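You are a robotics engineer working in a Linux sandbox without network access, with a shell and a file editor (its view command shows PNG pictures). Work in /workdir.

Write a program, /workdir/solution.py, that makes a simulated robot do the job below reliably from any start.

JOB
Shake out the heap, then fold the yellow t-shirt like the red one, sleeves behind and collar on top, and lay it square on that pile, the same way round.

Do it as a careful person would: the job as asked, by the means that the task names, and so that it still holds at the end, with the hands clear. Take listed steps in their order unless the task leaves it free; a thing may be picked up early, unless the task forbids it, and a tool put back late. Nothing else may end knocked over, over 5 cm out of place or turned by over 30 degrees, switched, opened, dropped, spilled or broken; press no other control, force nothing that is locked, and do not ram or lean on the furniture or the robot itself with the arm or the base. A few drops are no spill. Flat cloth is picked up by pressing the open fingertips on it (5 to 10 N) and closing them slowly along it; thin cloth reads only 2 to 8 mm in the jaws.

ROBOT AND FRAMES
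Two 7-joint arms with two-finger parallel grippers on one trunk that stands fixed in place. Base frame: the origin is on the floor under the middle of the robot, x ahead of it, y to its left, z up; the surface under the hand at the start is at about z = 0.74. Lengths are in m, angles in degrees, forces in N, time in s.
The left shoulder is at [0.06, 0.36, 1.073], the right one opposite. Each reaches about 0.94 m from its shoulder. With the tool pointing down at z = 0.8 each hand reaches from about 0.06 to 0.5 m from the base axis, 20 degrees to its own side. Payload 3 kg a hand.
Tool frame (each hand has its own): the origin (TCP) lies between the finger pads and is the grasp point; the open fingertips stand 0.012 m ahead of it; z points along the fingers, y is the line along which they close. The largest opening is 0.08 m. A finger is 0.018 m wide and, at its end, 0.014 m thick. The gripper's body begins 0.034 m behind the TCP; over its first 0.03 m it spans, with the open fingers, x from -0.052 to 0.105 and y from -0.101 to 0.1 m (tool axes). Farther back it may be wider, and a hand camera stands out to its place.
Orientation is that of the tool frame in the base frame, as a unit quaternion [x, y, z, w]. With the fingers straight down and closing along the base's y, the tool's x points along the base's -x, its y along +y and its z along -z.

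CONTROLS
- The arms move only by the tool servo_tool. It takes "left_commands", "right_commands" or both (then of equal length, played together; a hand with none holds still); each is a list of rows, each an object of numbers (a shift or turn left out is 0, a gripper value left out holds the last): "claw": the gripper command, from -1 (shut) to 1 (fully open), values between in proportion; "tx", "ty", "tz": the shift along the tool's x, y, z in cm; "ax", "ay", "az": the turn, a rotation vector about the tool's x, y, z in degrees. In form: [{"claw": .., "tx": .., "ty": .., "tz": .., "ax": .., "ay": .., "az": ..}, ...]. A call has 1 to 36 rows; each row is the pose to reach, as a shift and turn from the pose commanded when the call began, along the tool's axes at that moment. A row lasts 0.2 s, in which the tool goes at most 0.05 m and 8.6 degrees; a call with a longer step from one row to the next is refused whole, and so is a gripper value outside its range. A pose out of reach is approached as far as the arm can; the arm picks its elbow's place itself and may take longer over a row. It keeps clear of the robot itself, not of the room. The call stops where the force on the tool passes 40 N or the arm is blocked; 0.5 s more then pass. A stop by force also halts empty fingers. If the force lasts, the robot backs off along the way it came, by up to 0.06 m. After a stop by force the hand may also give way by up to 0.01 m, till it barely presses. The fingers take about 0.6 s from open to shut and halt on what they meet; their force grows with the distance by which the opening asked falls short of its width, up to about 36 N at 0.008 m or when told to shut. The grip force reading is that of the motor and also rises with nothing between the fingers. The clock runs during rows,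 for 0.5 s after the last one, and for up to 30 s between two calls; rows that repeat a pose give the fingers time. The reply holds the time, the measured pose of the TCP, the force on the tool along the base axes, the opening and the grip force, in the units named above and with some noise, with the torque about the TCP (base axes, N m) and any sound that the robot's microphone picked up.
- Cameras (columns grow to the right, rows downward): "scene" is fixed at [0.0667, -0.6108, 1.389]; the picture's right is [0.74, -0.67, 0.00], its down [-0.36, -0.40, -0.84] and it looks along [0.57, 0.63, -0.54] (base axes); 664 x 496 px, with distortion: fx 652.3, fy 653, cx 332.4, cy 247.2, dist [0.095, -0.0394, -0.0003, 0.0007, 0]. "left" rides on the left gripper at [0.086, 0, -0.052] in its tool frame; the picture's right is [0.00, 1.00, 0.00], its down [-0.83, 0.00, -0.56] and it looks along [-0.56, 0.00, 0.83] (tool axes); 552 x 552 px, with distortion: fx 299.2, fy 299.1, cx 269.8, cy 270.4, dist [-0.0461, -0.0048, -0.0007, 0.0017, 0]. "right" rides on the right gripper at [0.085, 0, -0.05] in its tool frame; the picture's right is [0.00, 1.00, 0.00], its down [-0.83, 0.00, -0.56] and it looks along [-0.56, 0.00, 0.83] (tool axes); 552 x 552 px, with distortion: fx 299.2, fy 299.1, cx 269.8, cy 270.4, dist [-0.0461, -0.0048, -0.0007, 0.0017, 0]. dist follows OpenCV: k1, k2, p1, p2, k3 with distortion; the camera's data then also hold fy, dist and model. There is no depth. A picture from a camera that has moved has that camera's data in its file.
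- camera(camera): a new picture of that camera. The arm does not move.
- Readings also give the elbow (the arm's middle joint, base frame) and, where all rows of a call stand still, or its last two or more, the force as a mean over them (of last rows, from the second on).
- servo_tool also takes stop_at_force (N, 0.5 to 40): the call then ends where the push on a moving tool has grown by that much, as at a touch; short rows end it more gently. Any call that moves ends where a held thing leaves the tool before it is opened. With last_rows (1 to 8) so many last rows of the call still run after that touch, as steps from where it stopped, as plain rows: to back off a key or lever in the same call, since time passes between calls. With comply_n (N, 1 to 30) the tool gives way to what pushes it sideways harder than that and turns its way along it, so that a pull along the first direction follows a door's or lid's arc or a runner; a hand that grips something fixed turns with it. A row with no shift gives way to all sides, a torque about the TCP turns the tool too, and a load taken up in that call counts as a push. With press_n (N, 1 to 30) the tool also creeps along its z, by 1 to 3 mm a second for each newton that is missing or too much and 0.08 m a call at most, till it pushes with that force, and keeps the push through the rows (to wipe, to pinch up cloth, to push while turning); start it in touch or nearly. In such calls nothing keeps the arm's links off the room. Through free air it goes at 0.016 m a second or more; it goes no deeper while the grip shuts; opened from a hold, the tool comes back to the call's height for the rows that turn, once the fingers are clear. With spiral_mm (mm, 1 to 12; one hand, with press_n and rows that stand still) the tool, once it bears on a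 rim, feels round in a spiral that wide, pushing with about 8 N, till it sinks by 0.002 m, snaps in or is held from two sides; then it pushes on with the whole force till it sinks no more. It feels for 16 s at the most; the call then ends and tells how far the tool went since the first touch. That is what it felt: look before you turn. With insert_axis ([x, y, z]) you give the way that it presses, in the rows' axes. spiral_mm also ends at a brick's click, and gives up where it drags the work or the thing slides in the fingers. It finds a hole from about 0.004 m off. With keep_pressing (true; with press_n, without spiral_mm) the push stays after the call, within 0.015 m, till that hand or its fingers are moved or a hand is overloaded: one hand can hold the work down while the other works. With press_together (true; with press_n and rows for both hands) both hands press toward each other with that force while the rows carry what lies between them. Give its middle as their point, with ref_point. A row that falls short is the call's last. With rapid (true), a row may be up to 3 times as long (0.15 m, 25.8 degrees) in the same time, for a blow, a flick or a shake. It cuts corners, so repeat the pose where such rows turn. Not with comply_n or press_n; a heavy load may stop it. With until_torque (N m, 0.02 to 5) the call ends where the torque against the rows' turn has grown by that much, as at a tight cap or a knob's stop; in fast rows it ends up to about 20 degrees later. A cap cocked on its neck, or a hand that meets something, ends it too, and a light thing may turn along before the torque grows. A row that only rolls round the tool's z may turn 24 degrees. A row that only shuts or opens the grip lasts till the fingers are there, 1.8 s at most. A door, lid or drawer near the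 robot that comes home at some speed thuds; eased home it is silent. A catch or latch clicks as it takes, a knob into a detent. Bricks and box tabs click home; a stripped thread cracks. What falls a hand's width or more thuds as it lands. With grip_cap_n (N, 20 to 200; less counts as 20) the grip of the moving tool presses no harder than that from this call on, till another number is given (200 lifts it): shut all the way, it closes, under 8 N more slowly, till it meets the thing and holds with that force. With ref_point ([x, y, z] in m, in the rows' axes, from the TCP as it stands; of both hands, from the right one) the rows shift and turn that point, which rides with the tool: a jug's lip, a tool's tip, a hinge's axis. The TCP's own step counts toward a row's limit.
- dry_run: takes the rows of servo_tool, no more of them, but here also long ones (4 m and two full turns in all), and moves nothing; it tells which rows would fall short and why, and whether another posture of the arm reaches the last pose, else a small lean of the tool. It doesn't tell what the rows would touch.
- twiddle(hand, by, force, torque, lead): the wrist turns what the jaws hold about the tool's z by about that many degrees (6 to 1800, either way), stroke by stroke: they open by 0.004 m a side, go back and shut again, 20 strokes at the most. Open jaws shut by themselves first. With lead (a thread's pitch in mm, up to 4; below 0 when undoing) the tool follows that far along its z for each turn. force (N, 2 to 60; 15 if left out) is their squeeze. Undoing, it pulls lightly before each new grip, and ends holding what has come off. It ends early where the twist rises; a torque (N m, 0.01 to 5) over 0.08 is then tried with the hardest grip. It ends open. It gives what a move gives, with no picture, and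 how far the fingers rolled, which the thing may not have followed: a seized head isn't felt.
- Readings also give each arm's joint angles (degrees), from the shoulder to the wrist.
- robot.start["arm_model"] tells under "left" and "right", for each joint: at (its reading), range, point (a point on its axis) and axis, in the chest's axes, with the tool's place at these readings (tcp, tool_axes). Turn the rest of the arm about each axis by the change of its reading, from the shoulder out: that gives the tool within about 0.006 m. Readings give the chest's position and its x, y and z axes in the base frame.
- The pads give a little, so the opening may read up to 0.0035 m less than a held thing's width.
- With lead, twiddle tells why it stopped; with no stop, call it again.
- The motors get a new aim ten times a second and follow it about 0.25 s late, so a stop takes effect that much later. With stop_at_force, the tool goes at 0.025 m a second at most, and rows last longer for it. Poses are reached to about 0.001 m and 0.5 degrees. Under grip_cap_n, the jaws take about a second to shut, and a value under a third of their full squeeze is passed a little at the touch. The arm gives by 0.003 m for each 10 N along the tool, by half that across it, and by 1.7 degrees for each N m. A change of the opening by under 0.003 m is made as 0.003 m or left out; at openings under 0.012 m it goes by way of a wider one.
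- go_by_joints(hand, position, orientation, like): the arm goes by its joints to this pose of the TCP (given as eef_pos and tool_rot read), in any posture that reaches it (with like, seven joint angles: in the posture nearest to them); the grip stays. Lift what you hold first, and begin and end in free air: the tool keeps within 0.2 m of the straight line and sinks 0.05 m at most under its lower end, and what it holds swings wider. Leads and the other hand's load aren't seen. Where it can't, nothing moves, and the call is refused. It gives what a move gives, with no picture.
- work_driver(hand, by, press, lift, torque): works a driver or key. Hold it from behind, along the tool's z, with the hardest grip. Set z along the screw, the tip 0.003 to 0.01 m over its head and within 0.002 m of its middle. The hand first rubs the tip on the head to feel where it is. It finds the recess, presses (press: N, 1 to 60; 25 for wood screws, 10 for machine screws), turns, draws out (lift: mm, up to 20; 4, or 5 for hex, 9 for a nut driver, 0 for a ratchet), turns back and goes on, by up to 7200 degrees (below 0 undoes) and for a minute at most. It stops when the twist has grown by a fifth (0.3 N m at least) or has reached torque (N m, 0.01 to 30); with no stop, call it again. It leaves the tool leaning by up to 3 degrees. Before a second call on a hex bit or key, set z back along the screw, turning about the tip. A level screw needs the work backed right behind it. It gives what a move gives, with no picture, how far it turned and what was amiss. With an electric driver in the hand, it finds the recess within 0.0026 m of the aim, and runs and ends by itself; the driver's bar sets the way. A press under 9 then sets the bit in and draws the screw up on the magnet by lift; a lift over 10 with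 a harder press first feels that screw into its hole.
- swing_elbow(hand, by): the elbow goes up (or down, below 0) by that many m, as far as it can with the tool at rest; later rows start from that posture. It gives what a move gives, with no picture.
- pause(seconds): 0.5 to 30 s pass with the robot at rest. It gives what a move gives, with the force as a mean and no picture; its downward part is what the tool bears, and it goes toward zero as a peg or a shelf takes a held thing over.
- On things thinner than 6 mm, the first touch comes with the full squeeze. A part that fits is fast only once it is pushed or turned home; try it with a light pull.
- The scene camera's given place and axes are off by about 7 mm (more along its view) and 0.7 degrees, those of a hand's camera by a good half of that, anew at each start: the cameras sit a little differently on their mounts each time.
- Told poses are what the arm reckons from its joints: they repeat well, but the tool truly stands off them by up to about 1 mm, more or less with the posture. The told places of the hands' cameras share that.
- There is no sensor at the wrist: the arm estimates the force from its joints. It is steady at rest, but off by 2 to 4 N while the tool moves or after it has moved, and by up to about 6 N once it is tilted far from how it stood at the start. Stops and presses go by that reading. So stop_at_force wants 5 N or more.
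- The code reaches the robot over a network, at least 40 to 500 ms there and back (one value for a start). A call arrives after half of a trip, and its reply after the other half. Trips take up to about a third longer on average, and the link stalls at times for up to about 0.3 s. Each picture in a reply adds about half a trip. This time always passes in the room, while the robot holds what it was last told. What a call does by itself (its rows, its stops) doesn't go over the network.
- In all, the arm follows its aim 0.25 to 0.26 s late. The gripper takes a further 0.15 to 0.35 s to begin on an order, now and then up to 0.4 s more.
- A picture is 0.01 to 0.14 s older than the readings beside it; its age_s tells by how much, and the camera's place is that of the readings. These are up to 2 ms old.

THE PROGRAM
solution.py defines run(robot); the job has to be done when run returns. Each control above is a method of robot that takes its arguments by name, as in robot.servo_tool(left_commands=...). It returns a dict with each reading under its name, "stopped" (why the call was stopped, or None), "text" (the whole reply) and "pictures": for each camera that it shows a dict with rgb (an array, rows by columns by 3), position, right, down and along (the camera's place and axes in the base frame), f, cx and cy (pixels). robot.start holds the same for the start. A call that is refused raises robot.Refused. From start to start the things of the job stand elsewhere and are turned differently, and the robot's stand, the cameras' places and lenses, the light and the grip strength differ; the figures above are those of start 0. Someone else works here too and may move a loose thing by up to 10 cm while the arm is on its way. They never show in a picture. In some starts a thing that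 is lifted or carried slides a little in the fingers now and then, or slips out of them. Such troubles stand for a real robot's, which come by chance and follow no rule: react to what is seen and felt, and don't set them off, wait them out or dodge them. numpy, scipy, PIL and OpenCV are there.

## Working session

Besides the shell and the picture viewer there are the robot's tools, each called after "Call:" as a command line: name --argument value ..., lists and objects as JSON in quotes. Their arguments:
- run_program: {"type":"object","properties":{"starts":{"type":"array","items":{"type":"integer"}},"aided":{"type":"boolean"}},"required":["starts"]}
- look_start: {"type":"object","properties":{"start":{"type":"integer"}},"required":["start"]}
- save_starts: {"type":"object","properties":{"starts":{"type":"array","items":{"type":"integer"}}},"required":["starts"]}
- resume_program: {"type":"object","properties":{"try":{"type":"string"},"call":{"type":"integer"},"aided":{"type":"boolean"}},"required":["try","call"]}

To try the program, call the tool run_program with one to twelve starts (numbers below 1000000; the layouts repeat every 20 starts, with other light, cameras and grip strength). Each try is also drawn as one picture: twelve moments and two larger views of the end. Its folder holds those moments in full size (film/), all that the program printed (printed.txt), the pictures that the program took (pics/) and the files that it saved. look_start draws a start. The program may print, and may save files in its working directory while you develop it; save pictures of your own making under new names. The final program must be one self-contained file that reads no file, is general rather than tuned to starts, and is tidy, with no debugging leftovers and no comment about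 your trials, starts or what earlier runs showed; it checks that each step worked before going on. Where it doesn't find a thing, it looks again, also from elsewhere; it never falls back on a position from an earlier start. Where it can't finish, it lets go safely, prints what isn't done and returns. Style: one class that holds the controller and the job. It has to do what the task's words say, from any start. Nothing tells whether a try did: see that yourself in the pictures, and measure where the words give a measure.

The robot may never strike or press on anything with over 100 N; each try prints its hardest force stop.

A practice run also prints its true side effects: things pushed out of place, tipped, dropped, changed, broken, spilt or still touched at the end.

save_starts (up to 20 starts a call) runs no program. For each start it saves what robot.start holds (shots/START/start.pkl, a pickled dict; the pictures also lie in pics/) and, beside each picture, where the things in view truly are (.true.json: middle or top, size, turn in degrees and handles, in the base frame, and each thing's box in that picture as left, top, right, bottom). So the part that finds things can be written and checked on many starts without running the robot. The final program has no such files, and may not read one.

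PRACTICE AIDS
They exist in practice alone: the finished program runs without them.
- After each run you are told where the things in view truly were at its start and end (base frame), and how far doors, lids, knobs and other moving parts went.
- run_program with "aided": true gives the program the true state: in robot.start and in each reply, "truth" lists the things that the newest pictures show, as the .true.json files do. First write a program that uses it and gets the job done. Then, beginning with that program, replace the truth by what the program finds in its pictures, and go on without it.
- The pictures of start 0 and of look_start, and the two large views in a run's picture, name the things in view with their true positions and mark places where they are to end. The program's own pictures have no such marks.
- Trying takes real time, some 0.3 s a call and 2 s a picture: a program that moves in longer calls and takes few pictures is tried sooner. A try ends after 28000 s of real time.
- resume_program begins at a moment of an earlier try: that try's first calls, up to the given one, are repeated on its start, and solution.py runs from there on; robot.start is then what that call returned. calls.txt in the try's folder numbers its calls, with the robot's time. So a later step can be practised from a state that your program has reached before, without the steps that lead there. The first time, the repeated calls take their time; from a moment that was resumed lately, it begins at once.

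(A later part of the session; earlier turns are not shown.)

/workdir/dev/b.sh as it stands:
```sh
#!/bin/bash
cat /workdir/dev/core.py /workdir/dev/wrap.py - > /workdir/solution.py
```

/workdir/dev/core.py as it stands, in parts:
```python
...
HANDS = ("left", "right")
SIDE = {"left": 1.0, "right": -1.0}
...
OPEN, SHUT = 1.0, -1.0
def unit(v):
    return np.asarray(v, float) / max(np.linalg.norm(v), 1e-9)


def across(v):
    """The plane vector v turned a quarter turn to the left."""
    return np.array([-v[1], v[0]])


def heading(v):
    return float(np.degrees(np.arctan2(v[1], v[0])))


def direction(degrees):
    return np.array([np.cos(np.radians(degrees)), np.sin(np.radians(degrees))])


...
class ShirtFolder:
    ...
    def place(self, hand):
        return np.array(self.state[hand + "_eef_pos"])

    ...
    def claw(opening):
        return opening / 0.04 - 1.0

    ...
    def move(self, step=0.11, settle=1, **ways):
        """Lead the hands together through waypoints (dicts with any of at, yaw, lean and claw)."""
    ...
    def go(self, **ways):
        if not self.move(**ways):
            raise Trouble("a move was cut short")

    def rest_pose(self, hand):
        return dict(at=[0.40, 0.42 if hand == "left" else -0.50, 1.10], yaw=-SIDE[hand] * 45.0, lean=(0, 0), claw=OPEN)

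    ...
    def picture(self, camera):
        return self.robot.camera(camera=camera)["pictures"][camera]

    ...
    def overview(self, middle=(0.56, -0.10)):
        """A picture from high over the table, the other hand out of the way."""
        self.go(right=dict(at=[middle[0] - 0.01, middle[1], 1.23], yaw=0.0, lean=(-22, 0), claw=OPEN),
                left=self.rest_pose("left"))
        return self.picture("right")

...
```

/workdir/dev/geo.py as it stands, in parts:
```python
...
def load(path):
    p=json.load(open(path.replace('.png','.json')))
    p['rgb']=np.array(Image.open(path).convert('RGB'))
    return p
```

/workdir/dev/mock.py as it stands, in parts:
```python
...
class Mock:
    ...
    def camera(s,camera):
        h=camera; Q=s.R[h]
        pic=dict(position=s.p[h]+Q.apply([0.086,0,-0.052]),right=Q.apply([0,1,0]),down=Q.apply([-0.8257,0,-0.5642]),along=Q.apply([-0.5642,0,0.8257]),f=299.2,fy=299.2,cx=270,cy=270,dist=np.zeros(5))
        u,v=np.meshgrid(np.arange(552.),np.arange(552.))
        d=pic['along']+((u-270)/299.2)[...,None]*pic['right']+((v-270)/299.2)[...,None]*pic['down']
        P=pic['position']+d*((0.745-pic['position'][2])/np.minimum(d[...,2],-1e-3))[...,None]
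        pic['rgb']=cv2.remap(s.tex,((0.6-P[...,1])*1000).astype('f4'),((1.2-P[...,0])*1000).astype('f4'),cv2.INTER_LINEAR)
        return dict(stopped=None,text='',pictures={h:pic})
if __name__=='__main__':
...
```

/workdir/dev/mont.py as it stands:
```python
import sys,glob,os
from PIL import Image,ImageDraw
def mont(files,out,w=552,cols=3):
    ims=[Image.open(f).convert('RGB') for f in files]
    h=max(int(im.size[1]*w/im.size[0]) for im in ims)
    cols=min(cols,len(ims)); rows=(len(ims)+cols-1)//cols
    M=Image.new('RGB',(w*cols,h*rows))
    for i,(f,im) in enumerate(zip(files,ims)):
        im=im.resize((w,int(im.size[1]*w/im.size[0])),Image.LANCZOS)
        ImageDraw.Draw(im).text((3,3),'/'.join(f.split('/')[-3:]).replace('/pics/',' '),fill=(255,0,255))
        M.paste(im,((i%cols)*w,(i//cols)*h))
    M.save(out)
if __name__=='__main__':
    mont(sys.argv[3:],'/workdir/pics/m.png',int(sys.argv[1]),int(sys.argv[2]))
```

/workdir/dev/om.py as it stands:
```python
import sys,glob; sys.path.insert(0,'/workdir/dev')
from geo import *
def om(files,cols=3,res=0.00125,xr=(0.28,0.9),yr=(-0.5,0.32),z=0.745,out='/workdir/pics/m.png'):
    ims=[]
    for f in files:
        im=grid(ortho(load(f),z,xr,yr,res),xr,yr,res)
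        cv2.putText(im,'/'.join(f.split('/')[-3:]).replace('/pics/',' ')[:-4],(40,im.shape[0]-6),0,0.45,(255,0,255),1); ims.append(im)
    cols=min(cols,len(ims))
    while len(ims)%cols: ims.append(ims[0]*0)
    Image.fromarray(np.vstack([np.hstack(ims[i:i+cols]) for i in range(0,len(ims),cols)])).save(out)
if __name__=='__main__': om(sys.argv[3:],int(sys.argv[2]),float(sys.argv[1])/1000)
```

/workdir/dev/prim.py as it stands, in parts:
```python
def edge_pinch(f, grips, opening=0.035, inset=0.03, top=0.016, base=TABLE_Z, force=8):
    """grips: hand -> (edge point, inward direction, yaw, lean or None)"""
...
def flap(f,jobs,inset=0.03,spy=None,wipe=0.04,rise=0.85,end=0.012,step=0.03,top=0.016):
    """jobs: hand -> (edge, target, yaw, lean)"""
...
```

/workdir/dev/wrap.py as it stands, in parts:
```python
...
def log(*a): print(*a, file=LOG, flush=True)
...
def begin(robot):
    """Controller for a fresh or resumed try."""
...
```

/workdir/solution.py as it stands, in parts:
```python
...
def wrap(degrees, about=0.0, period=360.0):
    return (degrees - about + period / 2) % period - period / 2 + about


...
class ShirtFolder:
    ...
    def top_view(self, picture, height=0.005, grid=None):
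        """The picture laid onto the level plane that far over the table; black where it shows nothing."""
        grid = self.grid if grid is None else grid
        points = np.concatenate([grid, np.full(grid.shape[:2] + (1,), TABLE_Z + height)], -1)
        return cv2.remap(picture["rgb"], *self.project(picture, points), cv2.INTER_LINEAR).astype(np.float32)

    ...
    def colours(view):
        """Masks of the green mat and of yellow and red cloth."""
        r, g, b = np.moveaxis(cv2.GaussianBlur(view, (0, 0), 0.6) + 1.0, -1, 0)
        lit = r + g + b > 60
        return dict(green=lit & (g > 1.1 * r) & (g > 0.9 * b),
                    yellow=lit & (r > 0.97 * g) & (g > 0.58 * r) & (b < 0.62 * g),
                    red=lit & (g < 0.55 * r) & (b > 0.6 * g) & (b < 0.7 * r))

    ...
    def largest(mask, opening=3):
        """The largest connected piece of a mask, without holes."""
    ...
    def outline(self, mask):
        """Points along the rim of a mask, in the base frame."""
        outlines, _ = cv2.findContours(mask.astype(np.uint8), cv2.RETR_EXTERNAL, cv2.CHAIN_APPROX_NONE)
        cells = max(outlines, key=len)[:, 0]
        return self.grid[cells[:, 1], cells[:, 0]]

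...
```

View /workdir/pics/m.png

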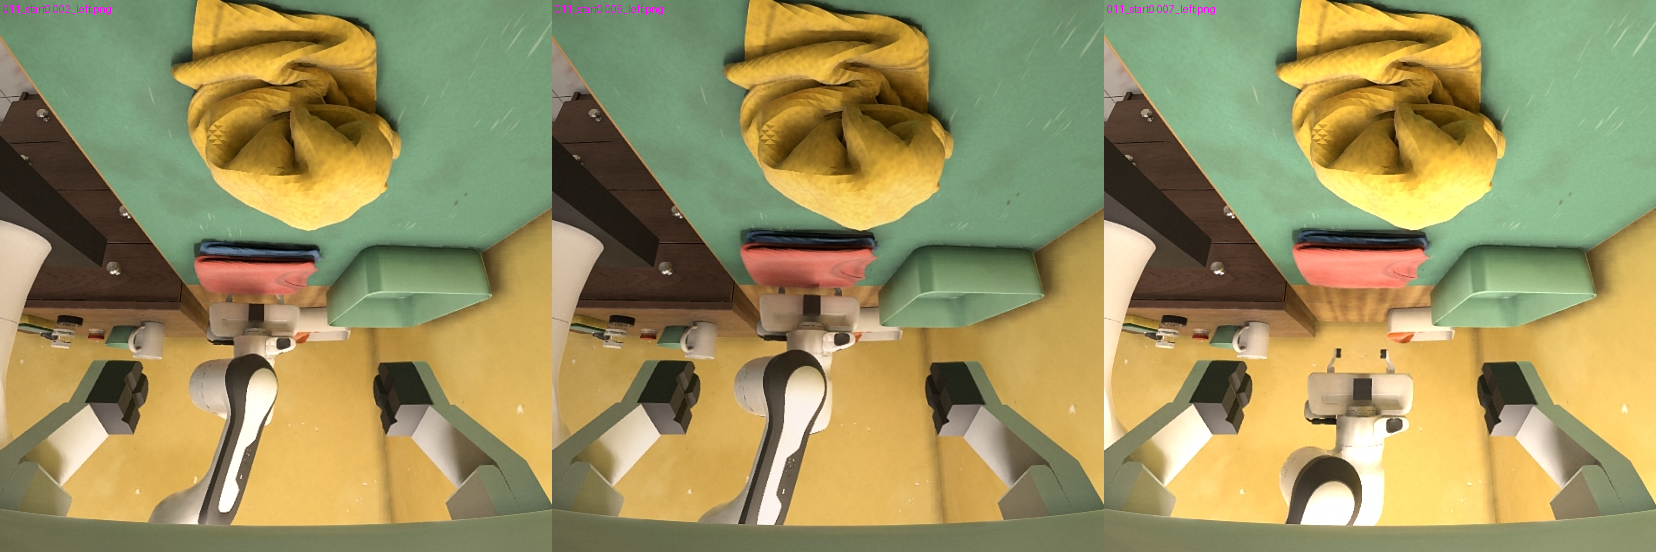

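```bash
cd /workdir
cat > dev/exp.py <<'E'
def slide(f,c0,h0,c1,h1,side,lean):
    """side=+1: push toward +v"""
    way=[]
    def pose(c,h,gap,z):
        v=across(direction(h))*side
        tip=c-v*(0.0945+0.009*np.cos(np.radians(lean))+gap)
        at=np.r_[tip-v*0.012*np.sin(np.radians(lean)),z+0.012*np.cos(np.radians(lean))+0.009*np.sin(np.radians(lean))]
        return dict(at=at,yaw=h-side*90.0,lean=v*lean,claw=OPEN)
    f.go(right=[pose(c0,h0,0.03,0.92),pose(c0,h0,0.03,0.80)],settle=0)
    f.go(step=0.02,right=[pose(c0,h0,0.03,0.746),pose(c0,h0,0.0,0.746)],settle=0)
    f.go(step=0.012,right=[pose(c1,h1,0.0,0.746)])
    f.picture('left')
    f.go(step=0.05,right=[pose(c1,h1,0.04,0.76),pose(c1,h1,0.06,0.92)])
def pile(px):
    o=[o for o in px.truth if 'red' in o['name']][0]; b=[o for o in px.truth if 'blue' in o['name']]
    log('pile',o['centre'],o['yaw'],b and (b[0]['centre'],b[0]['yaw']))
    return np.array(o['centre'][:2]),o['yaw']+90
def run(robot):
    px,f=begin(robot)
    try:
        f.go(left=dict(at=[0.50,0.15,0.97],yaw=-90,lean=(0,-30)))
        C0=np.array([0.483,-0.464])
        slide(f,C0,-5,np.array([0.483,-0.275]),0,1,15)
        f.overview((0.53,-0.18)); C,H=pile(px)
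        N=np.array([0.345,-0.052]); u=direction(0); v=across(u)
        L={h:np.array([0,-SIDE[h]*10.0]) for h in HANDS}
        edge_pinch(f,{h:(N+0.01*u+SIDE[h]*0.074*v,u,-SIDE[h]*90,L[h]) for h in HANDS},opening=0.055,inset=0.045,top=0.025,force=9)
        p={h:f.place(h) for h in HANDS}
        f.go(step=0.045,**{h:[dict(at=p[h]+d) for d in ([0.01,0,0.06],[0.06,0,0.14],[0.12,0,0.19],[0.12,0,0.27])] for h in HANDS})
        f.picture('scene')
        u=direction(H); v=across(u); top=0.782; half=(p['left'][1]-p['right'][1])/2+0.002
        S=lambda h,s,z: dict(at=[*(C+u*(s-0.1145)+SIDE[h]*half*v),top+z],yaw=H-SIDE[h]*90)
        f.go(step=0.045,**{h:[S(h,0.03,0.25),S(h,-0.01,0.21),S(h,-0.01,0.19)] for h in HANDS})
        f.picture('scene')
        f.go(step=0.03,**{h:[S(h,0.06,0.17),S(h,0.115,0.125),S(h,0.16,0.07),S(h,0.19,0.028)] for h in HANDS})
        f.picture('scene')
        cl=f.claw(0.04); ways={}
        for h in HANDS:
            p=f.place(h)
            ways[h]=[dict(at=p+[0,0,z],claw=cl) for z in (0.001,0.002,0.003)]+[dict(at=p+[*(u*0.02),0.003]),dict(at=p+[*(u*0.04),0.008]),dict(at=p+[*(u*0.05),0.05]),dict(at=p+[*(u*0.05),0.12])]
        f.go(step=0.05,settle=0,**ways)
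        f.go(left=dict(at=[0.45,0.25,0.97],yaw=-90,lean=(0,-30)),right=dict(at=[0.50,C[1],1.10],yaw=0,lean=(-22,0),claw=OPEN))
        f.picture('right'); C,H=pile(px)
        slide(f,C,H,C0,-5,-1,33)
        f.go(left=f.rest_pose('left'),right=dict(at=[0.50,-0.46,1.10],yaw=0,lean=(-22,0),claw=OPEN))
        f.picture('right'); pile(px)
    except Trouble as e: print('trouble',e)
E
sed -i 's/        h=camera; Q=s.R\[h\]/        h=camera if camera in s.R else "left"; Q=s.R[h]/; s/pictures={h:pic})/pictures={camera:pic},truth=[dict(name="red",centre=[0.483,-0.275,0.77],yaw=-90)])/' dev/mock.py
cat dev/prim.py dev/exp.py | dev/b.sh; python dev/mock.py 0
```

```text
time 44.20000000000007 worst stretch 0.6726421509513011 closest 0.14740911534819265
```

Call:
resume_program --try "009_start0" --call 50 --aided true

```text
start 0: the program crashed; ended at 119 s after 8 calls; force stops 0; side effects: tee pile was pushed out of place; picture: runs/012_start0/film.png
truly, at the start (base frame, m): yellow t-shirt middle [0.53, -0.13, 0.772], its own corners (two of the hem, then the upper outer ends) [[0.451, -0.135, 0.741], [0.523, -0.126, 0.741], [0.58, -0.229, 0.741], [0.475, -0.054, 0.741]], the middle of its top edge [0.614, -0.152, 0.745], 20% lying open; folded red t-shirt middle [0.483, -0.464, 0.771], turned -95.0 degrees; folded blue t-shirt middle [0.493, -0.466, 0.75], turned -98.0 degrees; green washing tub middle [0.77, -0.53, 0.782], turned -93.0 degrees
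truly, at the end (base frame, m): yellow t-shirt middle [0.46, -0.052, 0.753], its own corners (two of the hem, then the upper outer ends) [[0.365, 0.004, 0.753], [0.368, -0.092, 0.747], [0.409, -0.12, 0.752], [0.421, -0.006, 0.759]], the middle of its top edge [0.347, -0.05, 0.742], 31% lying open
truly, parts that move: light switch rocker turns from -7 (shut) to 7 (open) degrees: 7 at the start, 7 to 7 on the way, 7 at the end
Traceback (most recent call last):
  File "solution.py", line 404, in run
    f.overview((0.53,-0.18)); C,H=pile(px)
                                  ~~~~^^^^
  File "solution.py", line 395, in pile
    o=[o for o in px.truth if 'red' in o['name']][0]; b=[o for o in px.truth if 'blue' in o['name']]
      ~~~~~~~~~~~~~~~~~~~~~~~~~~~~~~~~~~~~~~~~~~~^^^
IndexError: list index out of range
```

```bash
cd /workdir; cat runs/012_start0/log.txt | cut -c1-200; python dev/mont.py 552 3 $(ls runs/012_start0/pics/*.png | grep -v '/000_'); python -c "
import pickle
for s in pickle.load(open('runs/012_start0/shots.pkl','rb')): print([(o['name'],o['centre'],o.get('yaw')) for o in s['truth']])"
```

```text
1 _run_code t=106.5 r=2 L[0.501,0.15,0.97] F[-1.4,1.0,-3.1] g79.6 
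2 slide t=109.2 r=6 R[0.471,-0.599,0.812] F[-0.8,2.2,-0.4] g80.0 
3 slide t=110.7 r=9 R[0.474,-0.571,0.76] F[-1.5,-0.1,-1.6] g80.0 
4 slide t=114.7 r=19 R[0.482,-0.38,0.76] F[-0.7,-0.8,-0.7] g80.0 
5 CAM left ['slide', '_run_code'] 0.31 top 0.786 [[0.365, 0.004, 0.753], [0.368, -0.092, 0.747], [0.409, -0.12, 0.752], [0.421, -0.006, 0.759]] [0.347, -0.05, 0.742]
6 slide t=116.5 r=23 R[0.483,-0.442,0.934] F[-0.6,0.4,-1.8] g80.0 
7 overview t=118.7 r=27 L[0.399,0.42,1.101] F[-1.0,0.7,-0.4] g79.6 R[0.52,-0.18,1.23] F[0.4,0.0,0.1] g80.0 
8 CAM right ['overview', '_run_code'] 0.31 top 0.786 [[0.365, 0.004, 0.753], [0.368, -0.092, 0.747], [0.409, -0.12, 0.752], [0.421, -0.006, 0.759]] [0.347, -0.05, 0.742]
[('yellow t-shirt', [0.46, -0.052, 0.753], None), ('folded red t-shirt', [0.489, -0.28, 0.771], -88.0), ('folded blue t-shirt', [0.5, -0.276, 0.75], -88.0), ('green washing tub', [0.77, -0.53, 0.782], -93.0), ('light switch rocker', [0.883, 0.1, 1.193], None)]
[('yellow t-shirt', [0.46, -0.052, 0.753], None)]
```

View /workdir/pics/m.png

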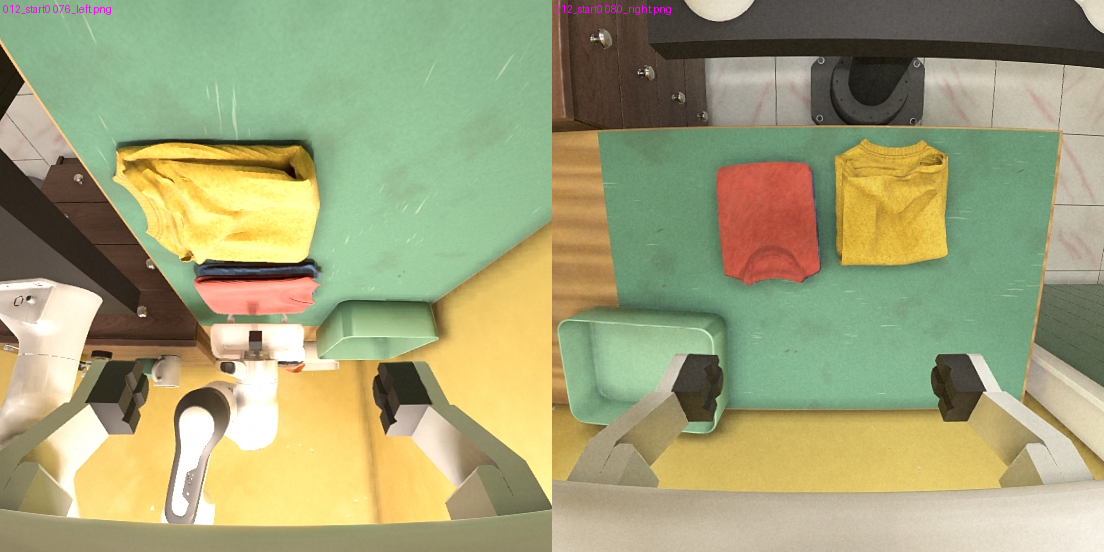

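```bash
cd /workdir; python - <<'E'
s=open('dev/exp.py').read()
a=s.index('def pile(px)'); b=s.index('def run(')
s=s[:a]+'''def pile(f,pic):
    m=f.colours(f.top_view(pic,0.04)); m=f.largest(m['red']|(m['yellow']&False),5)
    (cx,cy),(a,b),ang=cv2.minAreaRect(f.outline(m).astype('f4'))
    log('pile',cx,cy,a,b,ang)
    return np.array([cx,cy]),wrap(ang,0,90)
'''+s[b:]
s=s.replace('''        f.go(left=dict(at=[0.50,0.15,0.97],yaw=-90,lean=(0,-30)))
''','').replace('''        slide(f,C0,-5,np.array([0.483,-0.275]),0,1,15)
        f.overview((0.53,-0.18)); C,H=pile(px)
''','''        C,H=pile(f,f.picture('right'))
''').replace("f.picture('right'); C,H=pile(px)","f.picture('right')").replace("f.picture('right'); pile(px)","f.picture('right')")
open('dev/exp.py','w').write(s)
E
cat dev/prim.py dev/exp.py | dev/b.sh; tail -3 runs/012_start0/calls.txt; python - <<'E'
import sys; sys.path.insert(0,'/workdir/dev')
import geo,pickle,os
os.chdir('/tmp/mock')
ns={}; exec(open('/workdir/solution.py').read(),ns)
class R: start=pickle.load(open('/workdir/shots/0/start.pkl','rb'))
f=ns['ShirtFolder'](R)
print(ns['pile'](f,geo.load('/workdir/runs/012_start0/pics/080_right.png')))
E
```

```text
56 116.5 s servo_tool
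57 118.7 s servo_tool
58 118.7 s camera
(array([ 0.48995516, -0.27549088]), 2.544809579849243)
```

Call:
resume_program --try "012_start0" --call 57 --aided true

```text
start 0: the program ran to its end; ended at 143 s after 15 calls; force stops 1, the hardest at 40 N; side effects: tee pile was pushed out of place; child tee is still touched; picture: runs/013_start0/film.png
truly, at the start (base frame, m): yellow t-shirt middle [0.53, -0.13, 0.772], its own corners (two of the hem, then the upper outer ends) [[0.451, -0.135, 0.741], [0.523, -0.126, 0.741], [0.58, -0.229, 0.741], [0.475, -0.054, 0.741]], the middle of its top edge [0.614, -0.152, 0.745], 20% lying open; folded red t-shirt middle [0.483, -0.464, 0.771], turned -95.0 degrees; folded blue t-shirt middle [0.493, -0.466, 0.75], turned -98.0 degrees; green washing tub middle [0.77, -0.53, 0.782], turned -93.0 degrees
truly, at the end (base frame, m): yellow t-shirt middle [0.469, -0.309, 0.794], its own corners (two of the hem, then the upper outer ends) [[0.571, -0.221, 0.807], [0.594, -0.327, 0.803], [0.528, -0.366, 0.793], [0.394, -0.188, 0.761]], the middle of its top edge [0.497, -0.347, 0.816], 32% lying open; folded blue t-shirt middle [0.496, -0.297, 0.75], turned -91.0 degrees; folded red t-shirt middle [0.488, -0.299, 0.771], turned -91.0 degrees; green washing tub middle [0.77, -0.53, 0.782], turned -93.0 degrees
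truly, parts that move: light switch rocker turns from -7 (shut) to 7 (open) degrees: 7 at the start, 7 to 7 on the way, 7 at the end
trouble a move was cut short
```

```bash
cd /workdir; cat runs/013_start0/log.txt | cut -c1-260; python dev/mont.py 600 3 $(ls runs/013_start0/pics/*.png | grep -v '/000_')
```

```text
1 CAM right ['_run_code', '_run_module_as_main'] 0.31 top 0.786 [[0.365, 0.004, 0.753], [0.368, -0.092, 0.747], [0.409, -0.12, 0.752], [0.421, -0.006, 0.759]] [0.347, -0.05, 0.742]
pile 0.4899301826953888 -0.27539435029029846 0.20493678748607635 0.16940519213676453 2.4895577430725098
2 edge_pinch t=121.6 r=13 L[0.372,0.022,0.777] F[-1.4,0.7,0.5] g54.7 R[0.375,-0.126,0.777] F[-0.6,0.0,0.7] g54.9 
3 edge_pinch/_run_code t=125.3 r=92 L[0.397,0.018,0.762] F[-3.8,-0.2,6.0] g4.2 R[0.399,-0.121,0.762] F[-3.3,0.8,9.0] g6.3 
4 _run_code t=127.9 r=139 L[0.519,0.02,1.029] F[0.2,1.0,-0.3] g4.2 R[0.521,-0.121,1.029] F[-1.9,-0.6,-0.5] g6.1 
5 CAM scene ['_run_code', '_run_module_as_main'] 0.16 top 1.036 [[0.508, 0.004, 1.017], [0.505, -0.089, 1.024], [0.53, -0.119, 0.989], [0.467, -0.047, 0.753]] [0.486, -0.12, 0.96]
6 _run_code t=130.5 r=185 L[0.361,-0.209,0.972] F[-1.1,1.2,-0.2] g4.2 R[0.369,-0.353,0.972] F[-2.2,-0.1,0.4] g6.1 
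7 CAM scene ['_run_code', '_run_module_as_main'] 0.14 top 0.98 [[0.351, -0.226, 0.961], [0.351, -0.322, 0.967], [0.376, -0.35, 0.93], [0.391, -0.171, 0.76]] [0.343, -0.327, 0.898]
8 _run_code t=133.5 r=243 L[0.562,-0.2,0.81] F[-1.8,1.0,-1.1] g4.2 R[0.569,-0.343,0.811] F[-2.6,-0.3,0.4] g6.1 
9 CAM scene ['_run_code', '_run_module_as_main'] 0.29 top 0.842 [[0.552, -0.217, 0.798], [0.551, -0.316, 0.811], [0.54, -0.344, 0.79], [0.389, -0.172, 0.763]] [0.508, -0.327, 0.813]
10 _run_code t=135.7 r=285 L[0.613,-0.197,0.93] F[-1.8,0.6,-2.6] g40.3 R[0.619,-0.342,0.931] F[-0.3,-0.8,-0.4] g40.1 
11 _run_code t=137.9 r=290 L[0.45,0.249,0.969] F[0.3,0.9,-2.2] g40.3 R[0.5,-0.275,1.099] F[-0.3,-0.2,-0.6] g80.0 
12 CAM right ['_run_code', '_run_module_as_main'] 0.33 top 0.841 [[0.561, -0.201, 0.807], [0.596, -0.302, 0.803], [0.532, -0.344, 0.793], [0.39, -0.172, 0.761]] [0.501, -0.326, 0.816]
13 slide t=140.1 r=296 R[0.485,-0.137,0.815] F[1.1,-1.1,-0.9] g80.0 
14 slide t=141.7 r=303 R[0.486,-0.167,0.761] F[0.7,-0.2,-0.5] g80.0 
15 slide t=143.0 r=328 R[0.487,-0.193,0.763] F[0.5,-0.6,-0.2] g80.0 stopped in row 4 (right hand): the force on the tool passed its limit at 40 N (the reading
```

View /workdir/pics/m.png

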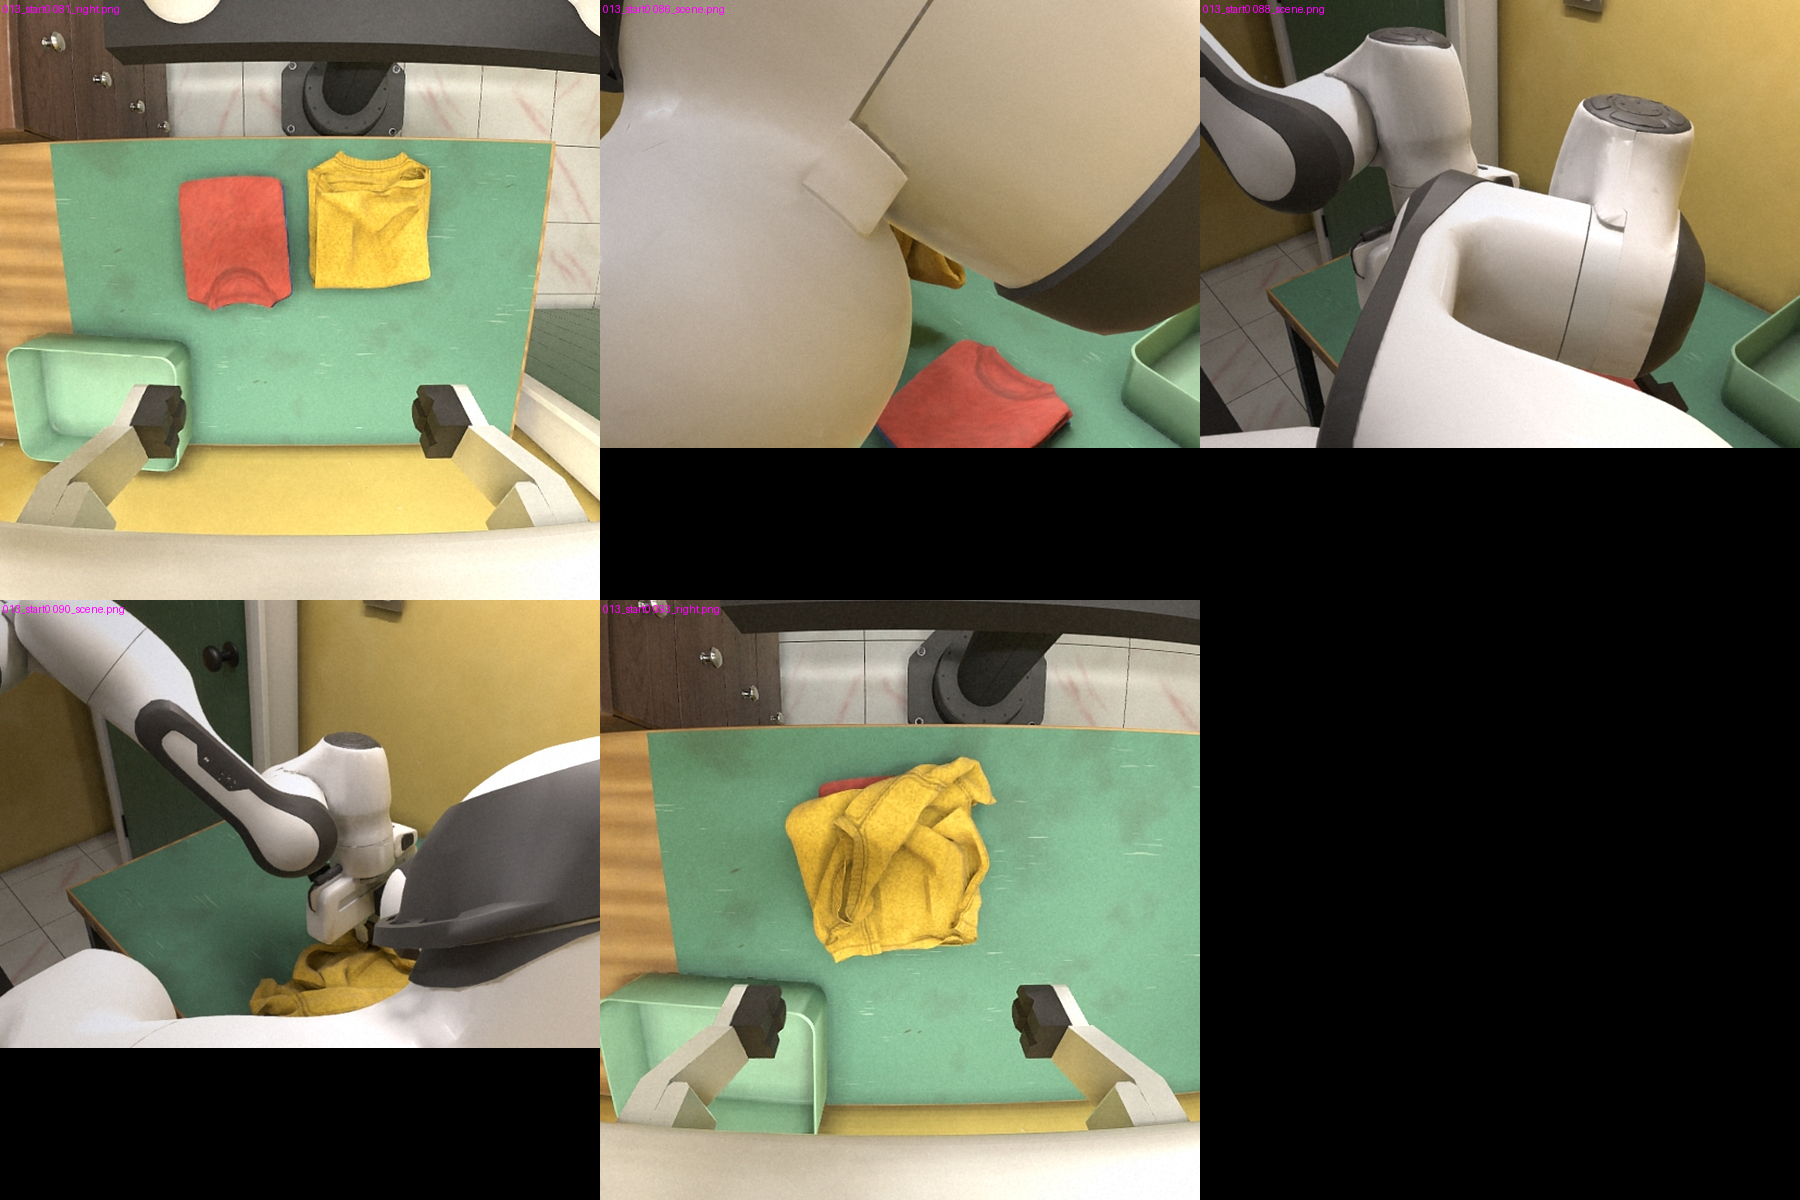

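```bash
cd /workdir
python - <<'E'
s=open('dev/exp.py').read()
a=s.index('def run(')
open('dev/prim.py','a').write(s[:a])
E
cat > dev/exp.py <<'E'
def run(robot):
    px,f=begin(robot)
    N=np.array([0.328,-0.053]); u=unit(np.array([0.7625,-0.038])-N); v=across(u)
    P=lambda a,b: N+a*u+b*v
    yaw=heading(u)
    try:
        flap(f,{h:(P(0.022,SIDE[h]*0.073),P(0.45,SIDE[h]*0.075),yaw-SIDE[h]*90,np.array([8,-SIDE[h]*10.0])) for h in HANDS},inset=0.032,rise=0.6,end=0.018,step=0.045,top=0.022)
        f.overview((0.56,-0.10))
    except Trouble as e: print('trouble',e)
E
cat dev/prim.py dev/exp.py | dev/b.sh; python dev/mock.py 0; sed -n 41,45p runs/009_start0/calls.txt
```

```text
time 14.299999999999986 worst stretch 0.6770041769345876 closest 0.14572095300326876
41 86.8 s servo_tool
42 89.0 s servo_tool
43 90.7 s servo_tool
44 90.8 s camera
45 92.8 s servo_tool
```

Call:
resume_program --try "009_start0" --call 43 --aided true

```text
start 0: the program ran to its end; ended at 105 s after 6 calls; force stops 0; side effects: none; picture: runs/014_start0/film.png
truly, at the start (base frame, m): yellow t-shirt middle [0.53, -0.13, 0.772], its own corners (two of the hem, then the upper outer ends) [[0.451, -0.135, 0.741], [0.523, -0.126, 0.741], [0.58, -0.229, 0.741], [0.475, -0.054, 0.741]], the middle of its top edge [0.614, -0.152, 0.745], 20% lying open; folded red t-shirt middle [0.483, -0.464, 0.771], turned -95.0 degrees; folded blue t-shirt middle [0.493, -0.466, 0.75], turned -98.0 degrees; green washing tub middle [0.77, -0.53, 0.782], turned -93.0 degrees
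truly, at the end (base frame, m): yellow t-shirt middle [0.67, -0.045, 0.753], its own corners (two of the hem, then the upper outer ends) [[0.768, 0.017, 0.752], [0.747, -0.071, 0.749], [0.673, -0.088, 0.757], [0.675, 0.012, 0.755]], the middle of its top edge [0.778, -0.041, 0.744], 29% lying open; light switch rocker middle [0.883, 0.1, 1.193], turned to 7.0 degrees (shut -7.0, open 7.0)
truly, parts that move: light switch rocker turns from -7 (shut) to 7 (open) degrees: 7 at the start, 7 to 7 on the way, 7 at the end
```

```bash
cd /workdir; cat runs/014_start0/log.txt | cut -c1-260; python - <<'E'
import sys,glob; sys.path.insert(0,'dev')
from om import om
fs=sorted(f for f in glob.glob('runs/014_start0/pics/*.png') if '/000_' not in f)
om(fs,1,0.0007,(0.33,0.85),(-0.6,0.15),z=0.765)
E
```

```text
1 edge_pinch/flap t=92.5 r=7 L[0.362,0.021,0.774] F[-1.9,0.9,-0.2] g35.0 R[0.367,-0.125,0.775] F[-0.4,-0.8,0.2] g35.2 
2 edge_pinch/flap t=96.2 r=48 L[0.379,0.018,0.757] F[-4.2,-0.1,6.8] g1.7 R[0.384,-0.122,0.758] F[-2.6,-0.5,4.2] g1.9 
3 flap t=99.9 r=86 L[0.744,0.038,0.771] F[-1.4,1.5,1.6] g1.7 R[0.749,-0.114,0.774] F[-0.4,0.7,-0.7] g2.1 
4 flap t=102.2 r=108 L[0.793,0.04,0.89] F[-0.9,0.3,-0.2] g29.8 R[0.799,-0.112,0.894] F[-0.7,-0.2,-0.8] g30.0 
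5 overview t=104.5 r=114 L[0.401,0.42,1.099] F[-1.1,0.1,-0.2] g79.6 R[0.55,-0.1,1.23] F[0.3,-1.2,-0.5] g79.6 
6 CAM right ['overview', '_run_code'] 0.29 top 0.782 [[0.768, 0.017, 0.752], [0.747, -0.071, 0.749], [0.673, -0.088, 0.757], [0.675, 0.012, 0.755]] [0.778, -0.041, 0.744]
```

View /workdir/pics/m.png

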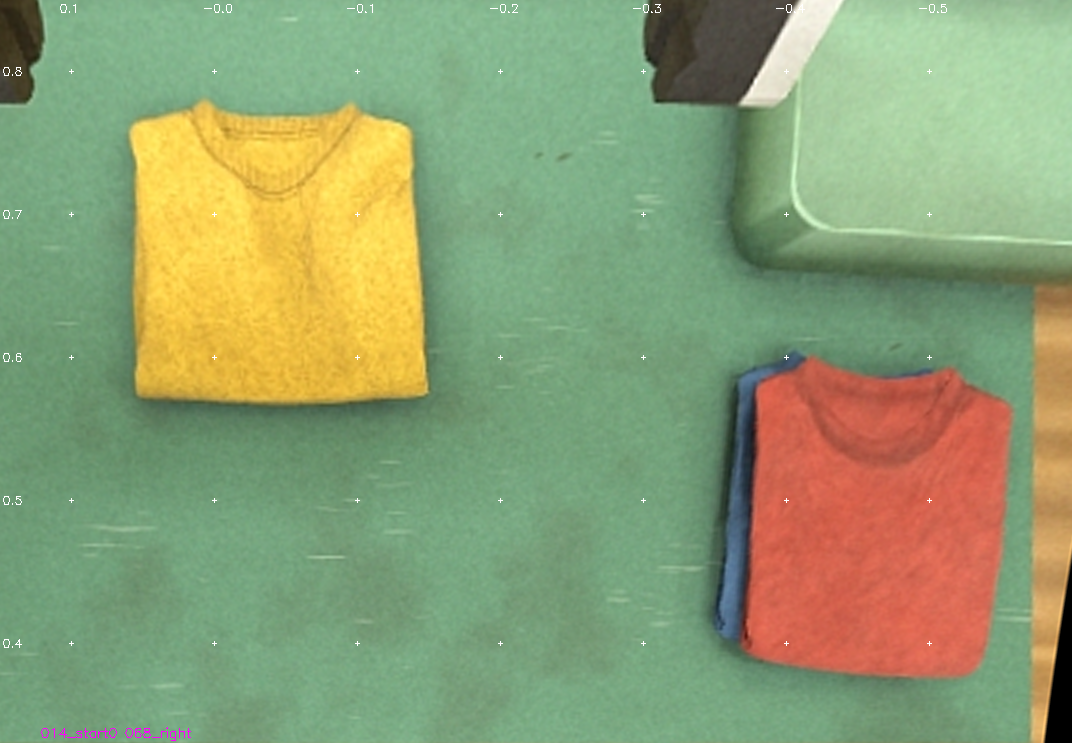

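```bash
cd /workdir
tail -2 runs/014_start0/calls.txt
cat >> dev/prim.py <<'E'
def slide(f,poses,side,lean,step=0.012,z=0.747,spy=None):
    """side=+1: push toward +v; poses: [(centre, heading)]"""
    def pose(c,h,gap,z):
        v=across(direction(h))*side
        tip=c-v*(0.0945+0.009*np.cos(np.radians(lean))+gap)
        at=np.r_[tip-v*0.012*np.sin(np.radians(lean)),z+0.012*np.cos(np.radians(lean))+0.009*np.sin(np.radians(lean))]
        return dict(at=at,yaw=h-side*90.0,lean=v*lean,claw=OPEN)
    poses=[(np.array(c),h) for c,h in poses]
    f.go(right=[pose(*poses[0],0.035,0.92),pose(*poses[0],0.035,0.80)],settle=0)
    f.go(step=0.02,right=[pose(*poses[0],0.035,z),pose(*poses[0],0.01,z)],settle=0)
    f.move(step=step,right=[pose(*p,0.0,z) for p in poses[1:]])
    if spy: f.picture(spy)
    f.go(step=0.05,right=[pose(*poses[-1],0.04,0.76),pose(*poses[-1],0.06,0.92)])
E
cat > dev/exp.py <<'E'
def run(robot):
    px,f=begin(robot)
    try:
        C0=np.array([0.486,-0.464])
        slide(f,[(C0,-5),([0.425,-0.26],0),([0.425,-0.045],0)],1,15)
        C,H=pile(f,f.overview((0.53,-0.10)))
        E=np.array([0.568,-0.046]); u=direction(0); v=across(u)
        L={h:np.array([0,-SIDE[h]*10.0]) for h in HANDS}
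        edge_pinch(f,{h:(E+SIDE[h]*0.075*v,u,-SIDE[h]*90,L[h]) for h in HANDS},opening=0.036,inset=0.028,top=0.025,force=8)
        p={h:f.place(h) for h in HANDS}
        f.go(step=0.03,**{h:[dict(at=p[h]+d) for d in ([0.0,0,0.05],[-0.02,0,0.085])] for h in HANDS})
        f.picture('left')
        u=direction(H); v=across(u); top=0.782; half=(p['left'][1]-p['right'][1])/2+0.002
        S=lambda h,s,z: dict(at=[*(C+u*(s-0.105)+SIDE[h]*half*v),top+z],yaw=H-SIDE[h]*90)
        f.go(step=0.03,**{h:[S(h,0.12,0.065)] for h in HANDS})
        f.picture('left')
        f.go(step=0.03,**{h:[S(h,0.06,0.05),S(h,0.018,0.026)] for h in HANDS})
        f.picture('left')
        cl=f.claw(0.04); ways={}
        for h in HANDS:
            p=f.place(h)
            ways[h]=[dict(at=p+[0,0,z],claw=cl) for z in (0.001,0.002,0.003)]+[dict(at=p+[*(-u*0.005),0.03]),dict(at=p+[*(u*0.03),0.12])]
        f.go(step=0.05,settle=0,**ways)
        f.go(left=dict(at=[0.45,0.35,0.97],yaw=-90,lean=(0,-30)),right=dict(at=[0.50,C[1],1.10],yaw=0,lean=(-22,0),claw=OPEN))
        f.picture('right')
        slide(f,[(C,H),([0.425,-0.26],0),(C0,-5)],-1,33,step=0.008,spy='left')
        f.go(left=f.rest_pose('left'),right=dict(at=[0.50,-0.46,1.10],yaw=0,lean=(-22,0),claw=OPEN))
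        f.picture('right')
    except Trouble as e: print('trouble',e)
E
cat dev/prim.py dev/exp.py | dev/b.sh; python dev/mock.py 0 /workdir/runs/012_start0/pics/080_right.png
```

```text
48 104.5 s servo_tool
49 104.5 s camera
time 49.10000000000013 worst stretch 0.6378002294952578 closest 0.1494091153481927
```

Call:
resume_program --try "014_start0" --call 48 --aided true

```text
start 0: the program ran to its end; ended at 123 s after 8 calls; force stops 1, the hardest at 40 N; side effects: tee pile was pushed out of place; tee pile is still touched; picture: runs/015_start0/film.png
truly, at the start (base frame, m): yellow t-shirt middle [0.53, -0.13, 0.772], its own corners (two of the hem, then the upper outer ends) [[0.451, -0.135, 0.741], [0.523, -0.126, 0.741], [0.58, -0.229, 0.741], [0.475, -0.054, 0.741]], the middle of its top edge [0.614, -0.152, 0.745], 20% lying open; folded red t-shirt middle [0.483, -0.464, 0.771], turned -95.0 degrees; folded blue t-shirt middle [0.493, -0.466, 0.75], turned -98.0 degrees; green washing tub middle [0.77, -0.53, 0.782], turned -93.0 degrees
truly, at the end (base frame, m): yellow t-shirt middle [0.67, -0.043, 0.754], its own corners (two of the hem, then the upper outer ends) [[0.768, 0.017, 0.752], [0.747, -0.071, 0.748], [0.673, -0.087, 0.757], [0.676, 0.012, 0.755]], the middle of its top edge [0.778, -0.041, 0.744], 28% lying open; folded red t-shirt middle [0.461, -0.051, 0.771], turned -90.0 degrees; folded blue t-shirt middle [0.471, -0.048, 0.75], turned -91.0 degrees
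truly, parts that move: light switch rocker turns from -7 (shut) to 7 (open) degrees: 7 at the start, 7 to 7 on the way, 7 at the end
trouble a move was cut short
```

```bash
cd /workdir; cat runs/015_start0/log.txt | cut -c1-260; python dev/mont.py 600 3 $(ls runs/015_start0/pics/*.png | grep -v '/000_') $(ls runs/015_start0/film/* | tail -2)
```

```text
1 slide t=106.8 r=3 R[0.475,-0.605,0.815] F[-2.0,0.4,1.0] g79.6 
2 slide t=108.3 r=5 R[0.476,-0.58,0.76] F[-0.4,0.4,0.1] g79.6 
3 slide/_run_code t=116.0 r=59 R[0.427,-0.163,0.762] F[-2.6,-1.7,-0.1] g79.6 
4 slide/_run_code t=117.0 r=71 R[0.424,-0.151,0.76] F[-1.4,-1.9,-0.8] g79.6 
5 slide t=118.9 r=73 R[0.426,-0.213,0.934] F[0.0,-0.3,-0.9] g79.6 
6 overview t=120.8 r=76 L[0.4,0.42,1.1] F[0.3,-0.1,0.6] g79.6 R[0.52,-0.1,1.23] F[-0.7,0.1,-0.8] g79.6 
7 CAM right ['overview', '_run_code'] 0.28 top 0.782 [[0.768, 0.017, 0.752], [0.747, -0.071, 0.748], [0.673, -0.087, 0.757], [0.676, 0.012, 0.755]] [0.778, -0.041, 0.744]
pile 0.4650000035762787 -0.050999999046325684 0.17000001668930054 0.20600003004074097 90.0
8 edge_pinch t=123.0 r=88 L[0.578,0.029,0.794] F[-0.5,0.4,-0.1] g35.7 R[0.58,-0.118,0.794] F[-1.3,-0.3,-1.7] g36.3 stopped in row 8 (right hand): the force on the tool passed its limit at 40 N (the reading
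```

View /workdir/pics/m.png

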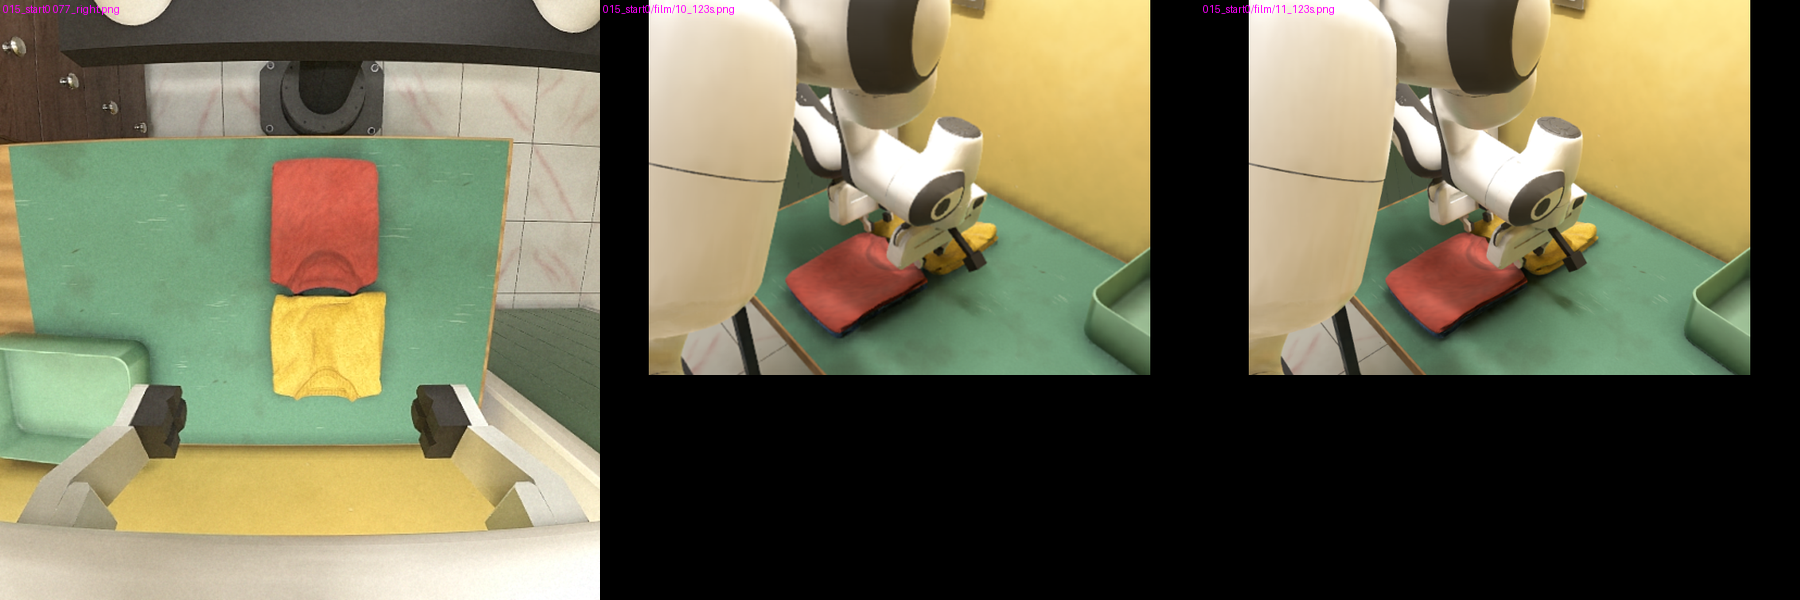

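```bash
cd /workdir
cat >> dev/prim.py <<'E'
def course(c0,h0,c1,h1,n=12):
    """Poses from one place to another, moving always square to the side: a cubic x(y)."""
    from scipy.interpolate import CubicHermiteSpline
    (a,ha),(b,hb)=sorted([(tuple(c0),h0),(tuple(c1),h1)],key=lambda q:q[0][1])
    x=CubicHermiteSpline([a[1],b[1]],[a[0],b[0]],-np.tan(np.radians([ha,hb])))
    return [((float(x(y)),y),-np.degrees(np.arctan(float(x(y,1))))) for y in np.linspace(c0[1],c1[1],n)]
E
python - <<'E'
s=open('/workdir/dev/exp.py').read()
s=s.replace("slide(f,[(C0,-5),([0.425,-0.26],0),([0.425,-0.045],0)],1,15)","slide(f,course(C0,-5,[0.408,-0.042],0),1,15,step=0.02)")
s=s.replace("slide(f,[(C,H),([0.425,-0.26],0),(C0,-5)],-1,33,step=0.008,spy='left')","slide(f,course(C,H,C0,-5),-1,33,step=0.014,spy='left')")
s=s.replace("        E=np.array","        if C[0]>0.42: return\n        E=np.array")
open('/workdir/dev/exp.py','w').write(s)
E
cat dev/prim.py dev/exp.py | dev/b.sh; python dev/mock.py 0 /workdir/runs/012_start0/pics/080_right.png
```

```text
time 13.699999999999989 worst stretch 0.6378002294952579 closest 0.28431529885234863
```

Call:
resume_program --try "014_start0" --call 48 --aided true

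```text
start 0: the program ran to its end; ended at 141 s after 22 calls; force stops 2, the hardest at 40 N; side effects: tee pile was pushed out of place; picture: runs/016_start0/film.png
truly, at the start (base frame, m): yellow t-shirt middle [0.53, -0.13, 0.772], its own corners (two of the hem, then the upper outer ends) [[0.451, -0.135, 0.741], [0.523, -0.126, 0.741], [0.58, -0.229, 0.741], [0.475, -0.054, 0.741]], the middle of its top edge [0.614, -0.152, 0.745], 20% lying open; folded red t-shirt middle [0.483, -0.464, 0.771], turned -95.0 degrees; folded blue t-shirt middle [0.493, -0.466, 0.75], turned -98.0 degrees; green washing tub middle [0.77, -0.53, 0.782], turned -93.0 degrees
truly, at the end (base frame, m): yellow t-shirt middle [0.423, -0.152, 0.793], its own corners (two of the hem, then the upper outer ends) [[0.525, -0.074, 0.788], [0.51, -0.179, 0.79], [0.431, -0.196, 0.797], [0.425, -0.093, 0.794]], the middle of its top edge [0.527, -0.142, 0.79], 30% lying open; folded blue t-shirt middle [0.429, -0.135, 0.75], turned -86.0 degrees; folded red t-shirt middle [0.419, -0.149, 0.771], turned -87.0 degrees; blue job board middle [0.72, -0.176, 0.504], turned -90.0 degrees
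trouble a move was cut short
```

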